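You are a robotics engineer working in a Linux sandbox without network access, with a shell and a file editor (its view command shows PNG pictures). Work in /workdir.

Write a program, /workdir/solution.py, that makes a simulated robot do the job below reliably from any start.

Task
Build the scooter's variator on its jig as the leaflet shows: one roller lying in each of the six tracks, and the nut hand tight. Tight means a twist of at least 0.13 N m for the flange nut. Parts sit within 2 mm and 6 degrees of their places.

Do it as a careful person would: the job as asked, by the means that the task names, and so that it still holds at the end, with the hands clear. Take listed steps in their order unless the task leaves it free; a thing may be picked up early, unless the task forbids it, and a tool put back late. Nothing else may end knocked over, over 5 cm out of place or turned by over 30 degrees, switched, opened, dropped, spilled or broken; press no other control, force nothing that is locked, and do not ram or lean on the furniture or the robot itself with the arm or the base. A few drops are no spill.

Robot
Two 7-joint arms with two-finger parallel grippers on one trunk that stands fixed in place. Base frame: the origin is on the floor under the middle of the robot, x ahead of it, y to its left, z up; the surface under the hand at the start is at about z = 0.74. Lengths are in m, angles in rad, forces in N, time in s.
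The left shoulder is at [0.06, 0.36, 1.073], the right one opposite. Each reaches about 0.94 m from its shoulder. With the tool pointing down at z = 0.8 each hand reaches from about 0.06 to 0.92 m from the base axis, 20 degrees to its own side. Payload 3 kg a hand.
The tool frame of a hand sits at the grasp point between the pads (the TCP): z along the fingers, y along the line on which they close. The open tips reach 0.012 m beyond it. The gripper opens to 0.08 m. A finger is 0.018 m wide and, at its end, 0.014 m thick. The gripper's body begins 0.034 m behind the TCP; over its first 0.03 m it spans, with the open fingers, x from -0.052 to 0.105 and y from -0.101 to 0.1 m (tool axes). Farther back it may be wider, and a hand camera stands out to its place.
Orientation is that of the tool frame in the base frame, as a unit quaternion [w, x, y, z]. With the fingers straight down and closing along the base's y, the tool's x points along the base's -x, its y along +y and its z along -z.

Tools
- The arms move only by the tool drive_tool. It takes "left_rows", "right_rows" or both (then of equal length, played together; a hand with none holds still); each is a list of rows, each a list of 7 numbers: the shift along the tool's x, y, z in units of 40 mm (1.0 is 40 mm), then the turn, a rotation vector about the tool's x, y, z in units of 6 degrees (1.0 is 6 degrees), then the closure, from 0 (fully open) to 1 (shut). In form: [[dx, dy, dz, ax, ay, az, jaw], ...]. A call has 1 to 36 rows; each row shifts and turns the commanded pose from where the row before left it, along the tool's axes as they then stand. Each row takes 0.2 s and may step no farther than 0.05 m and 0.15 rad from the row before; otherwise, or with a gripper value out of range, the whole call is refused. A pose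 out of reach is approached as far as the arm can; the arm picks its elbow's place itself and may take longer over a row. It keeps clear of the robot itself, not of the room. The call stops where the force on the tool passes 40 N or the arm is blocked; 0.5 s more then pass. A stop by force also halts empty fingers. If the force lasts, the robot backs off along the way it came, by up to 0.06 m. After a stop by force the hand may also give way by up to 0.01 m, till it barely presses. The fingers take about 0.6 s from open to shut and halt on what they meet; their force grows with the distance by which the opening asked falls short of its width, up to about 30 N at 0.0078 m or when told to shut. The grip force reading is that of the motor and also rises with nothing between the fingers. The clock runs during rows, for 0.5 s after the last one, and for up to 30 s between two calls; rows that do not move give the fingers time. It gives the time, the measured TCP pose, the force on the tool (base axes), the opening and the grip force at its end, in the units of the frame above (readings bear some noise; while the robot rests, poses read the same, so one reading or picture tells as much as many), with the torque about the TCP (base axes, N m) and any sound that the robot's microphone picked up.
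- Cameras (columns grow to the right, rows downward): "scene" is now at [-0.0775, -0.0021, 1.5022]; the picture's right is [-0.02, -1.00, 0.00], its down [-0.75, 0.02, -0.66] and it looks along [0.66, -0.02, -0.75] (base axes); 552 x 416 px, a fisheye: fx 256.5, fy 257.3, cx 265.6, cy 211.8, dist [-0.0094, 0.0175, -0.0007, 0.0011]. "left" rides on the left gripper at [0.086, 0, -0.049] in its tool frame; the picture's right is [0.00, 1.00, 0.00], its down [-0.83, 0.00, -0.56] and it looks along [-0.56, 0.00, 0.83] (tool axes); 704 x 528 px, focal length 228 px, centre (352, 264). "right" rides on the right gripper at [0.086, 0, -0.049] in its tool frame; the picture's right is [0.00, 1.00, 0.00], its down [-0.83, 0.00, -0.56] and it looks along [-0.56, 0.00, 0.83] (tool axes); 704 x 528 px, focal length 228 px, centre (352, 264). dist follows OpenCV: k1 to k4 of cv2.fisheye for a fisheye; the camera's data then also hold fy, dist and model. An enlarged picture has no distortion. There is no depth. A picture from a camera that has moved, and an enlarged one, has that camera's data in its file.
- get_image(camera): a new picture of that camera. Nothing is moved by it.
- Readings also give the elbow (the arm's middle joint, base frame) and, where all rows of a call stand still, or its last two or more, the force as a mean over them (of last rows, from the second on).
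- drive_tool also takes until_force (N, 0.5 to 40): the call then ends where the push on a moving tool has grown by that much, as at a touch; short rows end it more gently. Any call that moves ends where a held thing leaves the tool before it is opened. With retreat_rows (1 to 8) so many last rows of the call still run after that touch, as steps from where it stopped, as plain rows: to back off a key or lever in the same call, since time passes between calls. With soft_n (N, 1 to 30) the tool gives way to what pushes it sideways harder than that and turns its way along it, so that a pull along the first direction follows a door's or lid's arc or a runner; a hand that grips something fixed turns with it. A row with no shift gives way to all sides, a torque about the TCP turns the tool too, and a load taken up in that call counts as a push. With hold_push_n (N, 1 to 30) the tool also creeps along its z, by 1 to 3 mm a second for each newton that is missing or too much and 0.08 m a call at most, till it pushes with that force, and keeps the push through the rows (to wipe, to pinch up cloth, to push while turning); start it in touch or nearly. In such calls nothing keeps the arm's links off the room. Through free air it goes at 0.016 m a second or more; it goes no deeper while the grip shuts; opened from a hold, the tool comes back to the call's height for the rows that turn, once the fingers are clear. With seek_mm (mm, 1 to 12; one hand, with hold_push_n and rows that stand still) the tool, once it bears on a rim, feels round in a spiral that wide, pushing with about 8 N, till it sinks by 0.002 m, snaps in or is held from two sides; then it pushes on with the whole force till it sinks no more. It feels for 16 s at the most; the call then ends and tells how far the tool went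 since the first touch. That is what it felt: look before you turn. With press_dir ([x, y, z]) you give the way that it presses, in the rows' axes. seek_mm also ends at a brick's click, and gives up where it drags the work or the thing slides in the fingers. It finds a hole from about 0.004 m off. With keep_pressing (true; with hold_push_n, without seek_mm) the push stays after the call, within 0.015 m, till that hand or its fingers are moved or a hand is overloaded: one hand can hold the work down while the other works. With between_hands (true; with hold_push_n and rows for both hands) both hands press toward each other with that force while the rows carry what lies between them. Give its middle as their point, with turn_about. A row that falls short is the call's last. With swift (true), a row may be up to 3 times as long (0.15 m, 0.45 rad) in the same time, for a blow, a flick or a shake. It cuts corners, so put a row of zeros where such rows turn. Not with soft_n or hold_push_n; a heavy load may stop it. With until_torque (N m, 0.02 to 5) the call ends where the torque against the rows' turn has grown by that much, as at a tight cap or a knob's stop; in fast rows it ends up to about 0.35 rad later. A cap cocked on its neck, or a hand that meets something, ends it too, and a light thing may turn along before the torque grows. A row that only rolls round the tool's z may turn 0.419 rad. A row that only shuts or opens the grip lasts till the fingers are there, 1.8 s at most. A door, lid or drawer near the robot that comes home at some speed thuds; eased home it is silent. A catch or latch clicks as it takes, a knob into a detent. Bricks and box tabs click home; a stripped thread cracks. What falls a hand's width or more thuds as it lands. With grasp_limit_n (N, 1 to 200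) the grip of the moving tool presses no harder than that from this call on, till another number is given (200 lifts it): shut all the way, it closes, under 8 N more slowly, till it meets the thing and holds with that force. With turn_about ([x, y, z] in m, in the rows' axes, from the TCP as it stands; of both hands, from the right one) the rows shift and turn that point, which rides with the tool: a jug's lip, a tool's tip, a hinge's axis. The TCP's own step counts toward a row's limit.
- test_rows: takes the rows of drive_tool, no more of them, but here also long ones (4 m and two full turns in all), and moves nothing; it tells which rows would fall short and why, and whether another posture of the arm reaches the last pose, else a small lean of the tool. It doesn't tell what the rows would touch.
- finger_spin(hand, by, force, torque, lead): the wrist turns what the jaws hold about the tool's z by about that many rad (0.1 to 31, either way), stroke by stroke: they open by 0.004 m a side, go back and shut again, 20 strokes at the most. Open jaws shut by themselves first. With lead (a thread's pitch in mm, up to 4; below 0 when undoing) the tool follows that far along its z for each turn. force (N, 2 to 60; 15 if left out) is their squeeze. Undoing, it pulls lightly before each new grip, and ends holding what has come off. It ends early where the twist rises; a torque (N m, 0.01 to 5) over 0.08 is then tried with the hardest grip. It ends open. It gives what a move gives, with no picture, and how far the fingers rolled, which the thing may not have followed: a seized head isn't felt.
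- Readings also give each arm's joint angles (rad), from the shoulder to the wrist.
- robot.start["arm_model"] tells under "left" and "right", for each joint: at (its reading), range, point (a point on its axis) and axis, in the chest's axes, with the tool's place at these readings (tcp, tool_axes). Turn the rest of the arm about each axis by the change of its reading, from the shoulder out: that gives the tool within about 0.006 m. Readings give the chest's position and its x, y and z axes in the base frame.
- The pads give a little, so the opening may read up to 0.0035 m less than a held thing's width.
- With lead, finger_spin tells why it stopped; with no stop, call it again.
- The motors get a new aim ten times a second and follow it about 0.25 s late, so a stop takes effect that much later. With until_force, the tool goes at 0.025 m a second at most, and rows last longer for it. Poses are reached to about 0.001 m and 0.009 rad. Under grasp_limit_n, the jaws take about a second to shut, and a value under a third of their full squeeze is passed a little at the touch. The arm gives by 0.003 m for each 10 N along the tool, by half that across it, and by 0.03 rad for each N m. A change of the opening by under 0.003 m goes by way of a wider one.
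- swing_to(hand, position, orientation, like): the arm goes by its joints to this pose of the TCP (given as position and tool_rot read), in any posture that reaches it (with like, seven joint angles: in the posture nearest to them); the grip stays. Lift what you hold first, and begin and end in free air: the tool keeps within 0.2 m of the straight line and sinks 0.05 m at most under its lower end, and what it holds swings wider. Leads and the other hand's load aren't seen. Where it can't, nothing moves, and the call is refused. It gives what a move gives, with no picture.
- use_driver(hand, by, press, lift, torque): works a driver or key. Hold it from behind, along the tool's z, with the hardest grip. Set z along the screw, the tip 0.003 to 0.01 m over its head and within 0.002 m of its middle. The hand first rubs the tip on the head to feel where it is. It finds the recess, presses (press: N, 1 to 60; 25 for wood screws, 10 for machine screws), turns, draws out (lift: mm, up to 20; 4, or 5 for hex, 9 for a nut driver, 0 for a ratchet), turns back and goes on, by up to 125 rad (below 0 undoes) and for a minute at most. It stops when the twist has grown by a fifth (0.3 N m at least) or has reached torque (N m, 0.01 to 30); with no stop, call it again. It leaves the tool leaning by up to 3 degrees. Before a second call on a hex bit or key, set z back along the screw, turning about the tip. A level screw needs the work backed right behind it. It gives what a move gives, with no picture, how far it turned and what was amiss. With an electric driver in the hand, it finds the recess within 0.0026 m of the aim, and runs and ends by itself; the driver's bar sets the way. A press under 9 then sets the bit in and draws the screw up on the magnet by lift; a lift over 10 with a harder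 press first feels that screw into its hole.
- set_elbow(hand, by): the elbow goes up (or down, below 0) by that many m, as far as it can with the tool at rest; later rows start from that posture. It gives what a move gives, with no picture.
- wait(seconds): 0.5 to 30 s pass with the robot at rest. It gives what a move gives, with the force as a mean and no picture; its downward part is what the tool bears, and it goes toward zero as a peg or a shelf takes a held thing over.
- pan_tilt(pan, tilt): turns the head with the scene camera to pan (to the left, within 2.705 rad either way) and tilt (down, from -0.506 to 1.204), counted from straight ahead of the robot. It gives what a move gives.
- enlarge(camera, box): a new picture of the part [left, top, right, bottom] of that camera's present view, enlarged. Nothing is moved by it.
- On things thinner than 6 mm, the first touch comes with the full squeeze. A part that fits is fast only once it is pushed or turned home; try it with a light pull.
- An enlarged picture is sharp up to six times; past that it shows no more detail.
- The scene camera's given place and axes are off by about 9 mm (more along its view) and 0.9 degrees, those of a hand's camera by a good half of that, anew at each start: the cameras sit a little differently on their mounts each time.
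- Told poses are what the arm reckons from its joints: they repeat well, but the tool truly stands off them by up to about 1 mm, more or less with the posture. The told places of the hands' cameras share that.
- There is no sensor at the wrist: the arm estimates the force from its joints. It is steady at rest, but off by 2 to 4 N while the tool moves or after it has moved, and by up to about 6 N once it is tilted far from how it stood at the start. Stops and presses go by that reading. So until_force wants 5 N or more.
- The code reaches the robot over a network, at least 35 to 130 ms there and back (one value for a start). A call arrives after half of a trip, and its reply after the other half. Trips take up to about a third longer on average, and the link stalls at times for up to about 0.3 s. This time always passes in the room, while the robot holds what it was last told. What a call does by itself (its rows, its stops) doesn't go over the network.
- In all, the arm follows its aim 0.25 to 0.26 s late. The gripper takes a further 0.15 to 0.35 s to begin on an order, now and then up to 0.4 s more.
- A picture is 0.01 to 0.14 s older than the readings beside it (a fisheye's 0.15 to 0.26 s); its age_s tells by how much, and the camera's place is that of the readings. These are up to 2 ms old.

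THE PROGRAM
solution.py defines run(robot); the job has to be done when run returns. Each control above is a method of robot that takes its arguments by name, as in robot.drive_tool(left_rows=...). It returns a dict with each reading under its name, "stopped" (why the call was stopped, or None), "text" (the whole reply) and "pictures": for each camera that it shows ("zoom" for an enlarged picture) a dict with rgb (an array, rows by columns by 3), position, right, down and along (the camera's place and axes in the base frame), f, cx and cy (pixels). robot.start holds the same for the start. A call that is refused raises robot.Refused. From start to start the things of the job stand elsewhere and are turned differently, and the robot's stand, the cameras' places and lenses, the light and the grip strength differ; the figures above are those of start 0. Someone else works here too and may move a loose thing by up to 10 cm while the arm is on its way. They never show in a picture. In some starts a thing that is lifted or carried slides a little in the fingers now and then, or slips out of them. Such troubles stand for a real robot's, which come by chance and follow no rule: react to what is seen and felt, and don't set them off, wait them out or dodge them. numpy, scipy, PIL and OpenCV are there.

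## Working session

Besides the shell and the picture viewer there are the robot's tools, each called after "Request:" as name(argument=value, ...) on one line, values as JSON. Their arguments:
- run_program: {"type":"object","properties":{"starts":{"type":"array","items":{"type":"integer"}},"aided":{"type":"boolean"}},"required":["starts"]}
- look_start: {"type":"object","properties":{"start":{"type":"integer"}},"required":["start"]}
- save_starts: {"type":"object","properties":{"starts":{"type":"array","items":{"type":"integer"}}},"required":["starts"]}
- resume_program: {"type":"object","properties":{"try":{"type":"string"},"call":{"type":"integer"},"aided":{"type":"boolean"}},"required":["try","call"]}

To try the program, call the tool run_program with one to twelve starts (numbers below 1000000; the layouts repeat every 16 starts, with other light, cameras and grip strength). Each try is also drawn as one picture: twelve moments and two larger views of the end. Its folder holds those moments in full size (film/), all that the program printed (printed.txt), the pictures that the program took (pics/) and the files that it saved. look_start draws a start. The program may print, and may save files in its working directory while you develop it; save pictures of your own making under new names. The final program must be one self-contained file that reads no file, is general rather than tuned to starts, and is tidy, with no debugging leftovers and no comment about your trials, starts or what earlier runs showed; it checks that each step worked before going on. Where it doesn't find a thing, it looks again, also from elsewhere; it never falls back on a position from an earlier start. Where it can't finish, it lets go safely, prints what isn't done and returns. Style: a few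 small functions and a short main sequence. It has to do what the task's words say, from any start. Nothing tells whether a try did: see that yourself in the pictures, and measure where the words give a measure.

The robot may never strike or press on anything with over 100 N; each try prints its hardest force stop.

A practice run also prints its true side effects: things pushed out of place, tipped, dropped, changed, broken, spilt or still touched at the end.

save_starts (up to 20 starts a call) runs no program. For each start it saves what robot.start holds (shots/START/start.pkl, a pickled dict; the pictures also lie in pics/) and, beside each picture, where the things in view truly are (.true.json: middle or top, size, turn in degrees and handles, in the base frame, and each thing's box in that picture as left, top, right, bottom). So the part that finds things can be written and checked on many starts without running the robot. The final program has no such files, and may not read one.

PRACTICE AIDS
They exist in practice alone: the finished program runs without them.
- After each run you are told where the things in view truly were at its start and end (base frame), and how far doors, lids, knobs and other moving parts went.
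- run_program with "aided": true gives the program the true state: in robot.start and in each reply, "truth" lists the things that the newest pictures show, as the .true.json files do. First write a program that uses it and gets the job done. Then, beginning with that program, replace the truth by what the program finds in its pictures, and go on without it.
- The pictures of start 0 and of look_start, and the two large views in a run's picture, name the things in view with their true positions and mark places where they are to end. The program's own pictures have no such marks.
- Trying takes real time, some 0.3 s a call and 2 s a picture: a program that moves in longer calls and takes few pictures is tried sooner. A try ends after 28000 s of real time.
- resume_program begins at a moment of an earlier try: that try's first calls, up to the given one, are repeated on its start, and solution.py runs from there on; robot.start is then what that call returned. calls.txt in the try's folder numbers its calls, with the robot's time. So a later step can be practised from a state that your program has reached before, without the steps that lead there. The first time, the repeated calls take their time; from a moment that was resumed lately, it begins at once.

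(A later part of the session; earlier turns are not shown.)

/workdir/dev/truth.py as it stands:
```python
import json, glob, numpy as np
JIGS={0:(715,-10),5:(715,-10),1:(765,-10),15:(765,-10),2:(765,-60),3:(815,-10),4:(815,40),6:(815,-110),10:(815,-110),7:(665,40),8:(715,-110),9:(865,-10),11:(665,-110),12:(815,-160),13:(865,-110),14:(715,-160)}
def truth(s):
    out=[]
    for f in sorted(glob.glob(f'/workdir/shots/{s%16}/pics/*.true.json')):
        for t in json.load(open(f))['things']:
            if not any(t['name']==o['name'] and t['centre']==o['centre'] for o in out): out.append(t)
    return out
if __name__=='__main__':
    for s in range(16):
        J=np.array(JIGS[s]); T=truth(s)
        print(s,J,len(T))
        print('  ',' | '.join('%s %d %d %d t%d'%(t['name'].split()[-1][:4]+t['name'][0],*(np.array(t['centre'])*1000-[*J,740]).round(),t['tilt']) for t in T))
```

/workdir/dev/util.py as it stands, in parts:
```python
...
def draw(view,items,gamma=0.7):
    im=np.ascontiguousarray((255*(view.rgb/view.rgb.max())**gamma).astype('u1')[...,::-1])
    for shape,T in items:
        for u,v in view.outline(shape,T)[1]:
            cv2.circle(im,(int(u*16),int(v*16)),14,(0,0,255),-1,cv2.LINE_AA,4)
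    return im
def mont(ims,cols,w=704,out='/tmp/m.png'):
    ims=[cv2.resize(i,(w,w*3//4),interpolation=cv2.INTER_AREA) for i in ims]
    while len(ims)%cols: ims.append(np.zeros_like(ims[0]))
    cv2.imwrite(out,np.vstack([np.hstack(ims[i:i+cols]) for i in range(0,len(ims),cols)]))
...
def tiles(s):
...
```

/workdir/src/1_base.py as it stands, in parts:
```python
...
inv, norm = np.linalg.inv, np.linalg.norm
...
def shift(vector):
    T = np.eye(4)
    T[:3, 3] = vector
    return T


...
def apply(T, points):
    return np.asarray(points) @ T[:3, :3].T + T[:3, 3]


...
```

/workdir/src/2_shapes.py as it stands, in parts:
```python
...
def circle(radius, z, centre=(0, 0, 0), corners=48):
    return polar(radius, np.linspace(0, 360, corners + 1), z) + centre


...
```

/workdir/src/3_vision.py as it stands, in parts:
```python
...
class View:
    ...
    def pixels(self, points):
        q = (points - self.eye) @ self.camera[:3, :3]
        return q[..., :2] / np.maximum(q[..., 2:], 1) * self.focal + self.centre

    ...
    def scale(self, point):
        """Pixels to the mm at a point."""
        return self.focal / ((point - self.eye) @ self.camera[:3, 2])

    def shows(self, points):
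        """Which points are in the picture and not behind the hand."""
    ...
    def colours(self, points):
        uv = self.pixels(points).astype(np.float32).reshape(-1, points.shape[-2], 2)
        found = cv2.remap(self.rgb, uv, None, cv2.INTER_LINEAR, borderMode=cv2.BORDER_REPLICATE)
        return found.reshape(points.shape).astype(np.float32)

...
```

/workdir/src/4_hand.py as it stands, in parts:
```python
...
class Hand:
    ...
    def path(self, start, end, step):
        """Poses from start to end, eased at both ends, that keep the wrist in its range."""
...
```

```bash
cd /workdir; cat dev/e2.py dev/e4.py dev/e7.py; ls src_old; cat src_old/5_*.py
```

```text
def lying(p,az): return shift(p)@turn(Z*az)@turn(Y*90)@shift(-ROLLER.middle)
def body(robot):
    L,R=hands(robot)
    L.move(shift((560,330,950))@attitude(0))
    J=shift((714.8,-9.9,739.8))
    R.move(shift((560,-250,900))@attitude(0),shift((700,-10,900))@attitude(0)); R.rest()
    v=R.look(J[:3,3]+Z*65,55)
    sc,S=locate(v,SHEAVE,upright(J[:3,3]+Z*49.2,120),4,(.3,.3,.5,.3,.3,10)); print('sheave',v.index,sc,S[:3,3]-J[:3,3],bearing(S[:3,0]))
    tr=sorted((bearing(S[:3,0])+TRACKS)%360)
    print(tr)
    tests=[((511,-388,748),'B',0,10,31.5,33,0,3),((524,-195,748),'A',0,0,25,42.5,0,2),((606,-306,760),'B',0,10,31.5,33,1.0,1),((739,-196,760),'A',0,0,25,42.5,1.0,0),((520,-350,748),'B',0,30,31.5,39,0,4),((706,-304,760),'A',0,0,25,42.5,-1.3,5)]
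    for p,kind,tip,roll,r0,zc,err,k in tests:
        p=np.array(p,float); R.jaw=0.2
        R.move(shift(R.aim[:3,3]*[1,1,0]+[0,0,900])@R.aim@shift([0,0,0])@inv(shift((0,0,0))) if 0 else placed(R.aim,R.aim[:3,3]*[1,1,0]+[0,0,900]),shift(p+[20,0,90])@attitude(0)); R.rest()
        v=R.look(p,25)
        sc,T=locate(v,ROLLER,[lying(p,a) for a in range(0,180,10)],6,(3,3,1,8,8,10)); c=apply(T,ROLLER.middle)
        print('roller',v.index,round(sc,2),c,T[:3,2])
        az=bearing(T[:3,2]); yaw=wrap(az-30,180)+30 if kind=='B' else wrap(az+90-30,180)+30
        G=shift(c+Z*8.5)@attitude(yaw); R.jaw=1-24/80
        R.move(shift(Z*25)@G); st(R,'above',shift(Z*25)@G); R.move(G,step=6); st(R,'at',G)
        held=inv(R.pose)@T
        R.set_gap(0); st(R,'shut',G)
        R.move(shift(Z*(890-G[2,3]))@G,step=30); R.rest()
        v=R.look(apply(R.pose@held,ROLLER.middle),20)
        sc,T=locate(v,ROLLER,[v.tool@held],4,(2,2,2,8,8,8)); H=inv(v.tool)@T
        print(' held',v.index,round(sc,2),apply(held,ROLLER.middle),apply(H,ROLLER.middle),held[:3,2],H[:3,2])
        a=tr[k]; cH=apply(H,ROLLER.middle)
        if kind=='B':
            yaw=wrap(a+90-30,180)+30
        else: yaw=wrap(a-30,180)+30
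        A=turn(polar(roll,a+90))@attitude(yaw)
        ax=A[:3,:3]@H[:3,2]; want=polar(1,a+90); want=want*np.sign(want@ax); A=swing(ax,want)@A
        tgt=S[:3,3]+polar(r0,a,zc)+polar(err,a+90)
        G=placed(A,tgt-A[:3,:3]@cH)
        print(' posture',np.array(R.posture(G)))
        R.move(shift(Z*50)@G); st(R,'over',shift(Z*50)@G)
        R.move(G,step=5,until_force=8); st(R,'down',G)
        v=R.look(tgt,45)
        R.set_gap(R.gap+4); st(R,'open',G); R.rest()
        v=R.look(tgt,45)
        R.move(shift(Z*60)@G,step=15); R.jaw=0
        R.move(shift((740,-10,900))@attitude(0)); R.rest()
        v=R.look(J[:3,3]+Z*65,55)
        sc,S=refine(v,SHEAVE,S,(.3,.3,.5,.3,.3,3)); print('sheave',v.index,sc,S[:3,3]-J[:3,3],bearing(S[:3,0]))
        tr=sorted((bearing(S[:3,0])+TRACKS)%360)
        sc,T=locate(v,ROLLER,[lying(S[:3,3]+polar(21.5,a,17.5),a+90)],3,(2,2,2,3,3,3)); c=apply(T,ROLLER.middle)-S[:3,3]
        print(' seated',round(sc,2),'r',np.hypot(*c[:2]),'a',bearing(c)-a,'z',c[2])
def pick(h,shape,p,gz,w,yawf):
    p=np.array(p,float); h.jaw=0.2
    h.move(placed(h.aim,h.aim[:3,3]*[1,1,0]+[0,0,900]),shift(p+[25,0,110])@attitude(0)); h.rest()
    v=h.look(p+shape.middle,shape.radius*1.3+15)
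    sc,T=locate(v,shape,upright(p,shape.period),8,(5,5,1,.3,.3,10)); print(shape.name,v.index,round(sc,2),T[:3,3],bearing(T[:3,0]))
    G=shift(T[:3,3]+Z*(gz+12))@attitude(yawf(bearing(T[:3,0])))
    h.jaw=1-(w+7)/80
    h.move(shift(Z*25)@G); h.move(G,step=5,until_force=8); st(h,'at',G)
    held=inv(h.pose)@T
    h.set_gap(0); st(h,'shut',G)
    h.move(shift(Z*20)@G,step=8); h.move(shift(Z*(890-G[2,3]))@G,step=30); h.rest()
    return refit(h,shape,held)
def refit(h,shape,held):
    v=h.look(apply(h.pose@held,shape.middle),shape.radius*1.3+5)
    sc,T=locate(v,shape,[v.tool@held],4,(2,2,2,3,3,3)); H=inv(v.tool)@T
    print(' held',v.index,round(sc,2),held[:3,3],H[:3,3],turn_vector(H@inv(held)))
    return H
def survey(h,J,items):
    h.jaw=0; h.move(shift(Z*50)@h.aim,step=20); h.move(shift((735,-10,905))@attitude(0)); h.rest()
    v=h.look(J[:3,3]+Z*80,55); out=[]
    for shape,T,sl in items:
        sc,T=locate(v,shape,[T],2,sl); print(' seated',shape.name,v.index,round(sc,2),T[:3,3]-J[:3,3],round(bearing(T[:3,0]),2)); out.append(T)
    return out
def body(robot):
    L,R=hands(robot)
    JL=shift((714.45,-9.5,739.2)); JR=shift((714.8,-9.9,739.8))
    S,=survey(L,JL,[(SHEAVE,JL@shift(Z*49.2)@turn(Z*60),(.3,.3,.3,.3,.3,3))]); S=inv(JL)@S
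    H=pick(L,PLATE,(661,195,763.5),4,26,lambda a:wrap(a,60))
    yaw=bearing((L.pose@H)[:3,0]); yaw=yaw-wrap(yaw-bearing(S[:3,0]),120)
    goal=JL@shift(Z*110)@turn(Z*yaw)
    L.move(goal@inv(H),step=30); L.rest(); H=refit(L,PLATE,H); G=goal@inv(H)
    L.move(G); L.settle(G,0.3)
    G=shift(Z*(78-110))@G; L.move(G,step=3,until_force=8); st(L,'down',G)
    L.look(JL[:3,3]+Z*80,55); L.set_gap(31); st(L,'open',G)
    P,S2=survey(L,JL,[(PLATE,JL@shift(Z*77)@turn(Z*yaw),(.3,.3,1,.3,.3,3)),(SHEAVE,JL@S,(.3,.3,.3,.3,.3,3))])
    L.move(shift((560,330,950))@attitude(0))
    R.move(shift((560,-250,900))@attitude(0))
    for k,p in enumerate([(564,-299,752),(671,-122,740),(551,-96,740)]):
        H=pick(R,BUSH,p,7,16,lambda a:90 if k<2 else 0)
        pin=apply(JR@S,PINS[k]); a=bearing(pin-JR[:3,3])
        yaw=wrap(a-30,180)+30
        A=attitude(yaw); A=swing((A@H)[:3,2],Z)@A
        G=placed(A,pin+Z*42-A[:3,:3]@H[:3,3])
        R.move(shift(Z*(890-G[2,3]))@G,step=30); R.move(G,step=10); R.rest(); H=refit(R,BUSH,H)
        G=placed(A,pin+Z*42-A[:3,:3]@H[:3,3]); R.move(G); R.settle(G,0.3)
        R.look(pin+Z*38,30)
        G=shift(Z*(25-42))@G; R.move(G,step=2,until_force=8); st(R,'down',G)
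        R.look(pin+Z*33,30); R.set_gap(21); st(R,'open',G); R.look(pin+Z*33,30)
        survey(R,JR,[(BUSH,shift(pin+Z*24.6),(.3,.3,3,.3,.3,0)),(PLATE,JR@inv(JL)@P,(.3,.3,1,.3,.3,3))])
    R.move(shift((560,-330,950))@attitude(0))
    H=pick(L,WASHER,(563,224,762),-3,22,lambda a:0)
    goal=JL@shift(Z*108)@turn(Z*bearing((L.pose@H)[:3,0]))
    L.move(goal@inv(H),step=30); L.rest(); H=refit(L,WASHER,H); G=goal@inv(H); L.move(G); L.settle(G,0.3)
    G=shift(Z*(94-108))@G; L.move(G,step=2,until_force=8); st(L,'down',G); L.set_gap(28)
    survey(L,JL,[(WASHER,JL@shift(Z*89.7),(.3,.3,3,.3,.3,0))])
    H=pick(L,NUT,(579,63,740),3,19,lambda a:wrap(a,60))
    goal=JL@shift(Z*108)@turn(Z*bearing((L.pose@H)[:3,0]))
    L.move(goal@inv(H),step=30); L.rest(); H=refit(L,NUT,H); G=goal@inv(H); L.move(G); L.settle(G,0.3)
    L.look(JL[:3,3]+Z*105,30)
    G=shift(Z*(98-108))@G; L.move(G,step=1,until_force=6); st(L,'down',G); print('nut z',(L.pose@H)[:3,3]-JL[:3,3])
    L.look(JL[:3,3]+Z*105,30)
def body(robot):
    L,R=hands(robot); L.jaw=1.0
    JL=shift((714.45,-9.5,739.2)); st(L,'start')
    H=shift((-0.1,0.1,15.3))@turn(Y*180)
    def nut():
        v=L.look(JL[:3,3]+Z*103,28)
        sc,T=locate(v,NUT,[placed(v.tool@H,JL[:3,3]+Z*z) for z in (93,96,99,102)],2,(.2,.2,2,1,1,10)); print('  nut',v.index,round(sc,2),T[:3,3]-JL[:3,3],bearing(T[:3,0]),T[:3,2])
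        return T[2,3]
    L.move(shift(-Z*8)@L.aim,step=1,until_force=10); st(L,'down')
    G=placed(attitude(bearing(-L.pose[:3,0])),JL[:3,3]+Z*(99+16.5)); c=JL[:3,3]
    def about(a,dz=0): return shift(c-Z*dz)@turn(-Z*a)@shift(-c)@G
    total=0
    def ramp(a,b,step,dz0,dz1):
        n=int(np.ceil(abs(b-a)/step)); return [about(a+(b-a)*k/n,dz0+(dz1-dz0)*k/n) for k in range(1,n+1)]
    dz=0; a=0; got=0
    for k in range(16):
        L.jaw=1-27/80
        a=got-60*np.floor((got+90)/60)
        L.play([L.aim]+ramp(got+.01,a,24,dz,dz)+[about(a,dz)],0.6,swift=True); st(L,'  back')
        if k%3==0 or dz>5.5: dz=JL[2,3]+99-nut()
        L.jaw=1.0
        b=120; n=(b-a)/240
        r=L.play([L.aim]+ramp(a,b,14 if dz<5.5 else 8,dz,dz+n+(0.7 if k<2 else 0)),until_torque=0.35,swift=True)
        got=wrap(bearing(-G[:3,0])-bearing(-L.pose[:3,0])-30)+30
        total+=got-a; dz+=(got-a)/240
        st(L,'stroke %d got %.1f total %.0f'%(k,got,total))
        if r and dz>6:
            L.rest(); st(L,' rest'); nut()
            for j in range(8):
                L.play([L.aim@turn(Z*3)]); st(L,'  more %.1f'%bearing(-L.pose[:3,0]))
                if j%2: nut()
            break
    L.set_gap(30); st(L,'open'); nut()
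1_base.py
2_shapes.py
3_vision.py
4_hand.pycat: 'src_old/5_*.py': No such file or directory
```

View /workdir/start0/pics/000_scene.png

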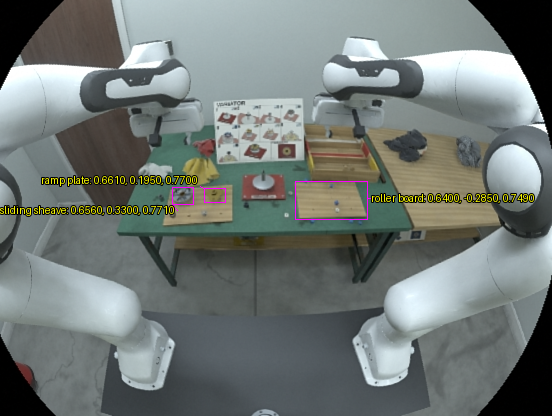

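```bash
cd /workdir; python3 dev/truth.py; export OMP_NUM_THREADS=1; time python3 dev/t_find.py
```

```text
0 [715 -10] 16
   shimd -161 363 23 t0 | slees -57 444 14 t0 | sheas -59 340 31 t0 | platr -54 205 30 t0 | washb -152 234 23 t0 | weigr -204 -378 8 t0 | weigr -191 -185 8 t0 | weigr -109 -296 20 t5 | weigr 24 -186 20 t6 | weigr -195 -340 8 t0 | weigr -9 -294 20 t28 | bushg -151 -289 19 t0 | bushg -44 -112 7 t0 | bushg -164 -86 7 t0 | nutf -101 71 7 t0 | boarr -75 -275 9 t0
1 [765 -10] 16
   shimd -135 375 23 t0 | slees -32 414 26 t0 | sheas -35 345 32 t0 | platr -39 210 31 t0 | washb -135 245 23 t0 | weigr -121 -280 20 t0 | weigr -45 -247 20 t0 | weigr -148 -430 6 t90 | weigr -186 -264 6 t90 | weigr -194 -280 6 t90 | weigr 42 -157 8 t0 | bushg -137 12 7 t0 | bushg -73 -161 19 t0 | bushg -127 -41 7 t0 | nutf -195 190 7 t0 | boars -75 275 13 t0
2 [765 -60] 16
   shimd -155 369 23 t0 | slees -168 469 14 t0 | sheas -46 440 22 t11 | platr -59 203 30 t0 | washb -155 239 23 t0 | weigr -196 -214 8 t175 | weigr -154 -312 20 t0 | weigr 63 -168 8 t0 | weigr -179 -456 8 t73 | weigr -51 -159 20 t0 | weigr -203 -168 8 t0 | bushg -69 -229 19 t0 | bushg -221 -335 7 t0 | bushg -25 -125 7 t0 | nutf 54 175 7 t0 | boarr -75 -275 9 t0
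3 [815 -10] 16
   shimd -135 375 23 t0 | slees -65 443 14 t0 | sheas -35 345 32 t0 | platr -39 210 31 t0 | washb -135 245 23 t0 | weigr -136 -444 8 t0 | weigr -159 -386 20 t0 | weigr -140 -161 20 t0 | weigr -47 -143 20 t0 | weigr -183 -424 8 t0 | weigr -206 -277 8 t0 | bushg -101 -237 19 t0 | bushg -110 -109 7 t0 | bushg -103 -289 19 t0 | nutf -216 105 7 t0 | boars -75 275 13 t0
4 [815  40] 16
   shimd -135 375 23 t0 | slees -197 214 14 t0 | sheas -55 448 22 t11 | platr -39 210 31 t0 | washb -135 245 23 t0 | weigr -59 -450 8 t0 | weigr -211 -133 8 t0 | weigr -44 -412 20 t5 | weigr -157 -173 20 t5 | weigr -157 -63 8 t0 | weigr -102 -120 8 t0 | bushg -220 -297 7 t180 | bushg -104 -158 19 t0 | bushg -24 -100 7 t90 | nutf -205 -52 7 t0 | boars -75 275 13 t0
5 [715 -10] 16
   shimd -139 379 23 t0 | slees -51 119 14 t0 | sheas -149 466 19 t0 | platr -57 206 30 t0 | washb -150 249 23 t0 | weigr -97 -10 8 t0 | weigr -167 -362 20 t5 | weigr -67 -339 20 t5 | weigr 35 -206 8 t5 | weigr -208 -216 8 t0 | weigr -5 -412 20 t5 | bushg -222 -259 7 t0 | bushg -216 5 7 t0 | bushg -208 -368 7 t0 | nutf -10 424 10 t92 | boars -88 274 13 t0
6 [ 815 -110] 16
   shimd -135 375 23 t0 | slees -136 461 14 t0 | sheas -53 447 22 t12 | platr -39 210 31 t0 | washb -135 245 23 t0 | weigr -151 58 8 t0 | weigr -182 -441 8 t0 | weigr -63 -229 20 t0 | weigr -195 -133 8 t0 | weigr -61 -378 20 t0 | weigr -118 -102 8 t0 | bushg 1 -151 19 t0 | bushg -162 17 7 t0 | bushg -219 -382 7 t0 | nutf -128 -20 7 t0 | boars -75 275 13 t0
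7 [665  40] 16
   shimd -135 375 23 t0 | slees -157 -16 14 t0 | sheas -35 345 32 t0 | platr -39 210 31 t0 | washb -135 245 23 t0 | weigr -208 30 8 t0 | weigr -190 -290 8 t0 | weigr -198 -371 8 t0 | weigr -92 -366 20 t0 | weigr 5 -260 20 t0 | weigr -117 -437 8 t163 | bushg -209 -219 7 t0 | bushg -45 -139 19 t0 | bushg -126 -412 19 t0 | nutf -208 265 7 t0 | boarr -75 -275 9 t0
8 [ 715 -110] 16
   shimd -146 417 23 t0 | slees -205 46 14 t0 | sheas -47 382 31 t0 | platr -58 247 30 t0 | washb -152 287 23 t0 | weigr -64 -306 20 t5 | weigr -166 -293 20 t5 | weigr -211 -326 8 t163 | weigr -118 -137 20 t5 | weigr 55 -164 8 t0 | weigr -102 -453 8 t141 | bushg -143 -385 19 t0 | bushg -48 -444 7 t0 | bushg -198 -176 7 t0 | nutf -143 -90 7 t0 | boarr -75 -275 9 t0
9 [865 -10] 16
   shimd -169 386 23 t0 | slees -54 301 26 t0 | sheas -101 473 19 t0 | platr -74 220 30 t0 | washb -170 256 23 t0 | weigr 6 -142 20 t5 | weigr -151 -101 8 t0 | weigr -24 -244 20 t5 | weigr -34 -413 20 t5 | weigr -101 -174 20 t5 | weigr -218 -224 8 t0 | bushg -127 -392 19 t0 | bushg -217 -405 7 t0 | bushg -102 -78 7 t0 | nutf -175 34 7 t0 | boars -110 286 13 t0
10 [ 815 -110] 16
   shimd -157 362 23 t0 | slees -159 71 14 t0 | sheas -57 332 31 t0 | platr -62 197 30 t0 | washb -157 232 23 t0 | weigr -187 -185 6 t90 | weigr 45 -201 8 t118 | weigr -57 -403 20 t0 | weigr 6 -123 8 t0 | weigr -146 -313 20 t0 | weigr -214 -158 8 t0 | bushg 83 -175 7 t0 | bushg -99 -60 7 t0 | bushg -189 -294 7 t0 | nutf -180 -38 7 t0 | boars -97 262 13 t0
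11 [ 665 -110] 16
   shimd -160 358 23 t0 | slees -55 456 14 t0 | sheas -57 339 31 t0 | platr -47 204 30 t0 | washb -146 229 23 t0 | weigr -190 -211 8 t0 | weigr -149 -307 20 t0 | weigr -83 -311 20 t0 | weigr -100 -442 6 t90 | weigr -166 22 8 t0 | weigr -133 -110 8 t0 | bushg -25 -402 19 t0 | bushg 19 -142 19 t0 | bushg -65 -148 19 t0 | nutf -107 31 7 t0 | boars -90 265 13 t0
12 [ 815 -160] 16
   shimd -135 375 23 t0 | slees -33 429 14 t0 | sheas -35 345 32 t0 | platr -39 210 31 t0 | washb -135 245 23 t0 | weigr -84 -322 20 t5 | weigr -147 -46 8 t0 | weigr -92 -240 20 t5 | weigr -183 -217 20 t5 | weigr -101 -132 20 t5 | weigr -179 -385 20 t5 | bushg -113 -7 7 t0 | bushg -27 -261 19 t0 | bushg -65 -286 19 t0 | nutf -204 326 7 t0 | boarr -99 -271 9 t0
13 [ 865 -110] 15
   shimd -135 375 23 t0 | slees -205 257 10 t90 | sheas -130 472 19 t0 | platr -39 210 31 t0 | washb -135 245 23 t0 | weigr -207 -408 8 t0 | weigr -185 -262 8 t0 | weigr -14 -250 20 t0 | weigr -205 -5 8 t0 | weigr -114 -336 20 t0 | weigr -111 -93 8 t0 | bushg -67 -395 19 t0 | bushg -107 -388 19 t0 | bushg -142 -58 7 t0 | nutf -89 310 19 t0
14 [ 715 -160] 16
   shimd -135 375 23 t0 | slees -196 149 14 t0 | sheas -35 345 32 t0 | platr -39 210 31 t0 | washb -135 245 23 t0 | weigr -188 -362 6 t90 | weigr 43 -124 8 t0 | weigr 13 -330 20 t5 | weigr -214 -236 8 t0 | weigr -212 -94 8 t0 | weigr -141 -234 20 t156 | bushg -47 -156 19 t0 | bushg -203 -154 7 t0 | bushg 3 -445 7 t0 | nutf 53 134 7 t0 | boarr -75 -275 9 t0
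15 [765 -10] 16
   shimd -135 375 23 t0 | slees -208 426 14 t0 | sheas -35 345 32 t0 | platr -39 210 31 t0 | washb -135 245 23 t0 | weigr -211 -268 8 t163 | weigr -56 -140 20 t5 | weigr 52 -164 8 t0 | weigr -110 61 8 t0 | weigr -28 -385 20 t5 | weigr -104 -313 20 t5 | bushg -170 -323 19 t0 | bushg -214 -318 7 t0 | bushg -121 -213 19 t0 | nutf -147 115 7 t0 | boars -75 275 13 t0
== 0  5s boards [(0.9, -75.0, -275.4, -0.1), (0.92, -94.7, 268.1, 4.3)]
== 1  7s boards [(0.82, -75.1, -275.2, 0.3), (0.85, -74.8, 274.9, 0.1)]
  MISS steel sleeve [0.733, 0.404, 0.766] []
  MISS roller weight [0.571, -0.29, 0.746] [('roller', 0.72)]
== 2  6s boards [(0.84, -74.7, -275.5, 0.2), (0.89, -94.3, 266.3, 0.3)]
== 3  6s boards [(0.9, -74.9, -275.4, 0.2), (0.87, -75.0, 274.5, 0.1)]
== 4  5s boards [(0.92, -75.3, -274.7, -0.0), (0.88, -75.9, 277.2, 0.0)]
  off roller 0.58 [ 1.18  2.77 -0.01]
== 5  4s boards [(0.92, -74.8, -275.4, -0.0), (0.89, -88.3, 274.3, -4.8)]
  FALSE steel sleeve 0.85 [-33. 121.  13.]
  FALSE steel sleeve 0.76 [-34. 100.  13.]
  MISS roller weight [0.75, -0.216, 0.748] [('roller', 0.44), ('roller', 0.41)]
  MISS flange nut [0.705, 0.414, 0.75] []
== 6  4s boards [(0.82, -75.1, -275.5, 0.2), (0.87, -75.1, 274.9, -0.0)]
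== 7  5s boards [(0.89, -74.9, -275.1, -0.1), (0.9, -74.3, 275.1, 0.1)]
  off guide bush 0.95 [ 3.41 -1.19  0.51]
== 8  6s boards [(0.9, -75.0, -274.7, 0.1), (0.9, -90.5, 313.8, -3.1)]
  FALSE bright washer 0.58 [-203.   41.    0.]
  MISS steel sleeve [0.51, -0.064, 0.754] [('bright washer', 0.58), ('bright washer', 0.58)]
  MISS roller weight [0.504, -0.436, 0.748] [('roller', 0.44)]
== 9  5s boards [(0.81, -74.8, -275.4, 0.1), (0.9, -110.3, 285.5, -0.7)]
== 10  6s boards [(0.81, -75.0, -274.9, -0.1), (0.88, -97.1, 261.2, -0.2)]
== 11  7s boards [(0.75, -75.8, -275.0, -0.2), (0.8, -89.5, 266.3, 5.9)]
== 12  5s boards [(0.88, -99.1, -272.2, -2.4), (0.92, -75.2, 274.2, 0.1)]
  MISS steel sleeve [0.782, 0.269, 0.754] []
== 13  5s boards [(0.94, -74.8, -274.9, -0.1), (0.95, -74.8, 275.0, -0.1)]
== 14  6s boards [(0.92, -75.2, -275.7, 0.2), (0.9, -76.0, 274.8, -0.2)]
  FALSE guide bush 0.83 [ -37. -149.   19.]
== 15  7s boards [(0.83, -75.7, -275.8, -0.3), (0.85, -74.3, 274.4, 0.2)]
bright washer   best 16 [0.76 0.78 0.79 0.8  0.8 ] true 30 [0.68 0.71 0.77 0.8  0.8 ] false 3 [0.51 0.52 0.58 0.58 0.58]
dark shim       best 16 [0.73 0.74 0.76 0.78 0.79] true 64 [0.72 0.73 0.75 0.78 0.79] false 7 [0.14 0.14 0.14 0.19 0.27]
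flange nut      best 15 [0.54 0.63 0.71 0.8  0.83] true 28 [0.54 0.62 0.7  0.78 0.83] false 183 [0.1  0.14 0.34 0.39 0.56]
guide bush      best 48 [0.58 0.69 0.78 0.85 0.95] true 88 [0.43 0.69 0.76 0.84 0.95] false 111 [0.1  0.31 0.35 0.47 0.83]
ramp plate      best 16 [0.69 0.7  0.73 0.81 0.85] true 22 [0.67 0.69 0.73 0.83 0.85] false 16 [0.08 0.09 0.1  0.11 0.11]
roller          best 93 [0.48 0.54 0.62 0.73 0.86] true 170 [0.33 0.5  0.61 0.72 0.86] false 1 [0.41 0.41 0.41 0.41 0.41]
sliding sheave  best 16 [0.82 0.84 0.86 0.89 0.91] true 33 [0.7  0.82 0.86 0.89 0.91] false 16 [0.07 0.08 0.09 0.12 0.12]
steel sleeve    best 13 [0.46 0.61 0.66 0.72 0.73] true 25 [0.46 0.58 0.66 0.71 0.73] false 202 [0.09 0.15 0.28 0.39 0.85]
real	0m51.588s
user	1m33.845s
sys	0m1.100s
```

```bash
cd /workdir; export OMP_NUM_THREADS=1; cat > /tmp/a.py <<'E'
import sys; sys.path.insert(0,'/workdir/dev')
from util import *
ims=[]
for s,p in ((5,(705,414,750)),(8,(510,-64,754)),(1,(733,404,766)),(8,(504,-436,748))):
    V,J=tiles(s); p=np.array(p,float)
    V=[v for v in V if v.shows(p[None])[0] and 1/v.scale(v.info['point'])<0.7]
    v=min(V,key=lambda v:norm(v.pixels(p)-(352,264)))
    im=draw(v,[]); u=v.pixels(p).astype(int); cv2.circle(im,tuple(u.tolist()),45,(0,0,255),1)
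    c=v.colours(p[None,None]+np.array([[[0,0,0],[3,0,0],[0,3,0],[-3,0,0],[0,-3,0]]]))[0]; l=np.log((c+1)/v.white)
    print(s,l[:,0]-l[:,2],l[:,1]-(l[:,0]+l[:,2])/2,c.mean(0))
    ims.append(im)
mont(ims,2)
E
python3 /tmp/a.py
```

```text
5 [-0.13 -0.13 -0.13 -0.1  -0.14] [-0.02  0.02  0.03  0.01 -0.03] [57.8 64.2 65.6]
8 [-0.56 -0.47 -0.92 -0.49 -0.44] [ 0.39  0.44 -0.48  0.33  0.33] [ 5.2 10.2  9.4]
1 [ 0.12 -0.09 -0.08  0.15  0.14] [ 0.07 -0.02  0.13  0.05  0.03] [66.8 72.2 65.6]
8 [-0.87 -1.01 -0.85 -0.84 -0.89] [-0.01  0.02 -0.01 -0.04  0.01] [ 51.4  85.8 139. ]
```

View /tmp/m.png

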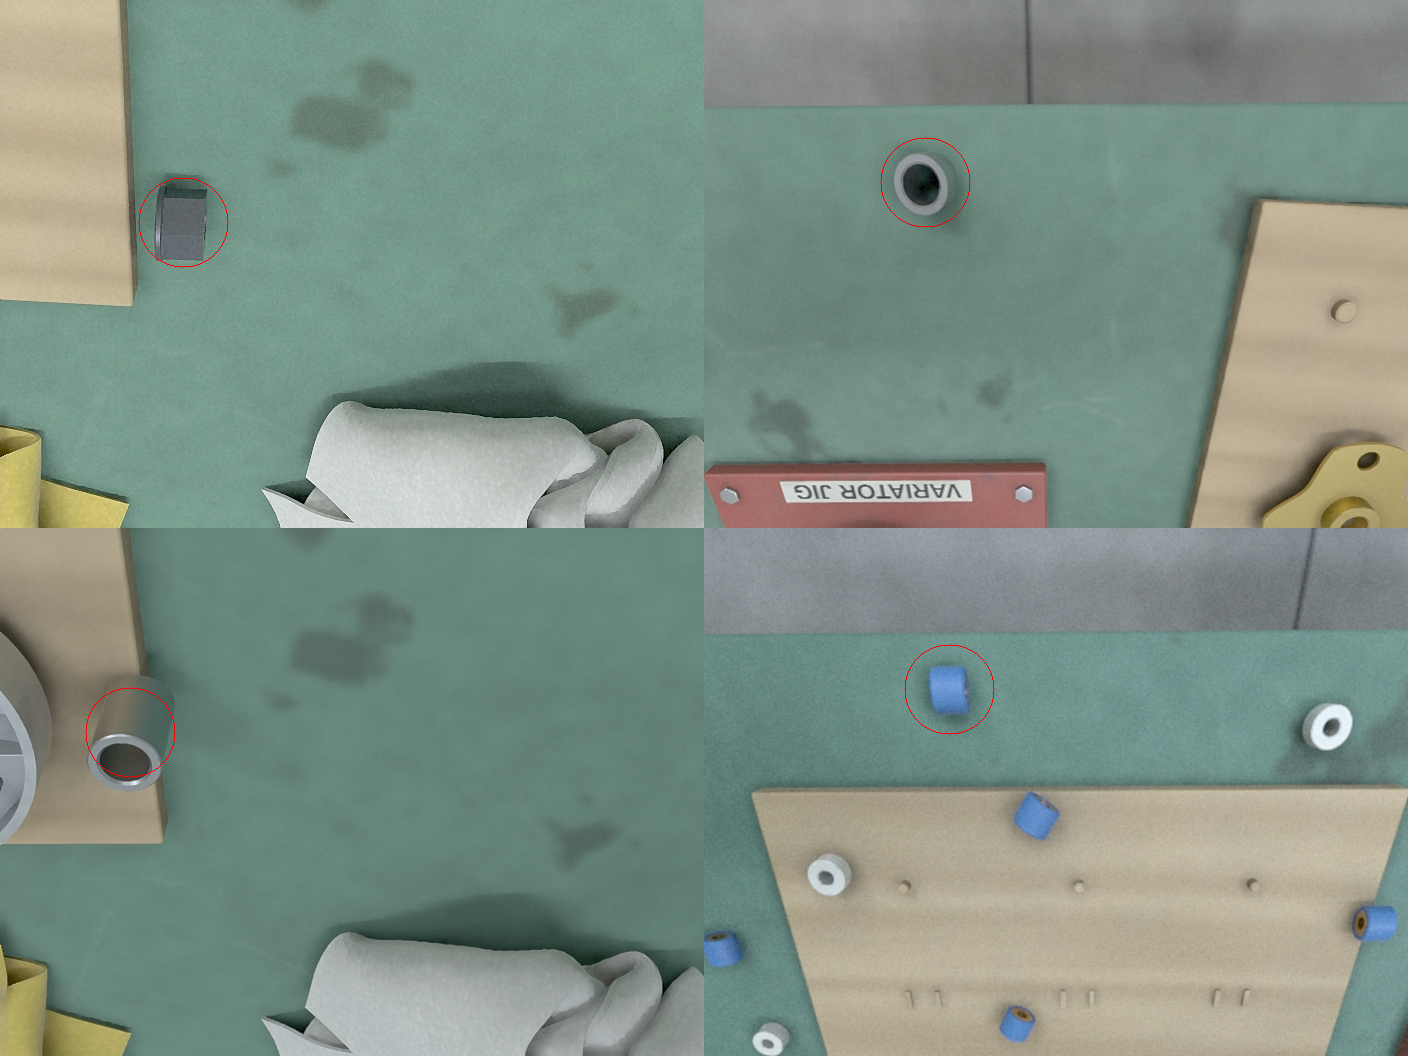

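```bash
cd /workdir; export OMP_NUM_THREADS=1; cat > /tmp/a.py <<'E'
import sys; sys.path.insert(0,'/workdir/dev')
from util import *
ims=[]
for s in (5,8):
    V,J=tiles(s); J=J['right']
    xs=np.arange(260,-260,-1.); ys=np.arange(680,-680,-1.)
    P=apply(J,np.stack(np.broadcast_arrays(xs[:,None],ys[None],8.),-1))
    im=np.zeros(P.shape,'u1')
    for v in sorted(V,key=lambda v:v.scale(v.info['point'])):
        m=v.shows(P); c=v.colours(P); im[m]=(255*(c[m]/255)**0.7)
    im=np.ascontiguousarray(im[...,::-1])
    for x in range(-200,260,100): cv2.line(im,(0,260-x),(1360,260-x),(0,255,255),1); cv2.putText(im,str(x),(0,260-x),0,0.5,(0,0,255))
    for y in range(-600,680,100): cv2.line(im,(680-y,0),(680-y,520),(0,255,255),1); cv2.putText(im,str(y),(680-y,515),0,0.5,(0,0,255))
    ims.append(im)
cv2.imwrite('/tmp/m.png',np.vstack(ims))
E
python3 /tmp/a.py
```

```text
(no output)
```

View /tmp/m.png

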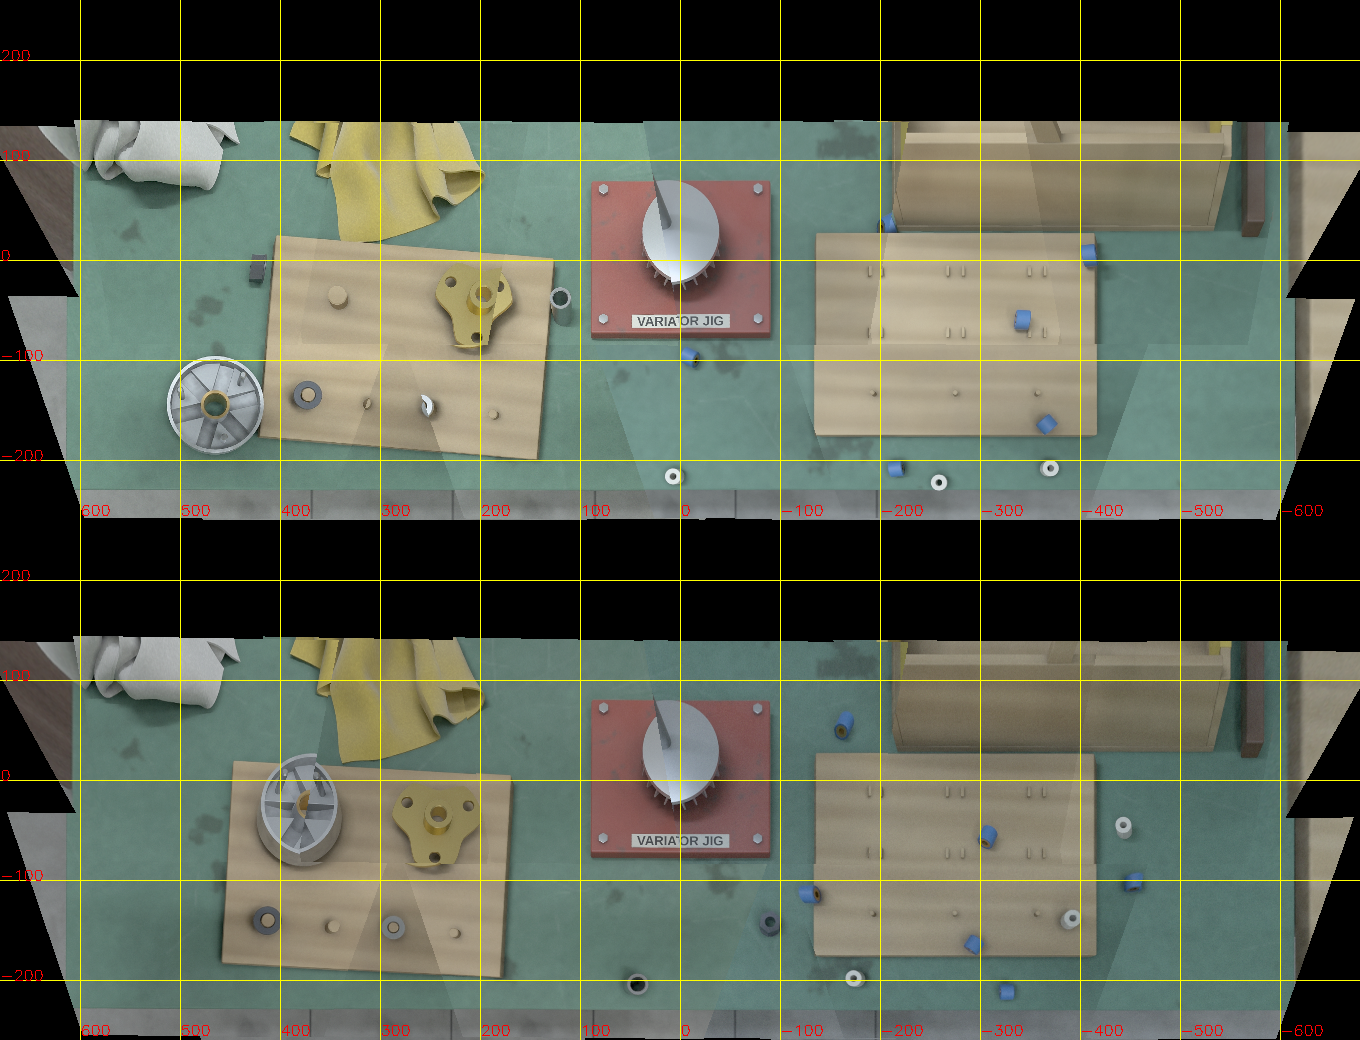

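```bash
cd /workdir; export OMP_NUM_THREADS=1; cat > /tmp/a.py <<'E'
import sys; sys.path.insert(0,'/workdir/dev')
from util import *
ims=[]
for s,y0 in ((4,275),(13,-275)):
    V,J=tiles(s); J=J['right']
    xs=np.arange(110,-110,-.4); ys=np.arange(150,-150,-.4)
    P=apply(J@shift((-75,y0,0)),np.stack(np.broadcast_arrays(xs[:,None],ys[None],12.),-1))
    im=np.zeros(P.shape,'u1')
    for v in sorted(V,key=lambda v:-abs(v.info['point'][1]-J[1,3]-y0)+v.scale(v.info['point'])*.01):
        if 1/v.scale(v.info['point'])>0.7: continue
        m=v.shows(P); c=v.colours(P); im[m]=(255*(c[m]/255)**0.9); e=v.eye
    print(e-J[:3,3]-(-75,y0,0))
    im=np.ascontiguousarray(im[...,::-1])
    for x in range(-100,110,20): r=int((110-x)/.4); cv2.line(im,(0,r),(20,r),(0,255,255),1); cv2.putText(im,str(x),(20,r),0,0.4,(0,0,255))
    for y in range(-140,150,20): r=int((150-y)/.4); cv2.line(im,(r,530),(r,550),(0,255,255),1); cv2.putText(im,str(y),(r-8,528),0,0.4,(0,0,255))
    ims.append(im)
cv2.imwrite('/tmp/m.png',np.hstack(ims))
E
python3 /tmp/a.py
```

```text
[-143.29   10.37  266.99]
[-145.19   -9.42  264.96]
```

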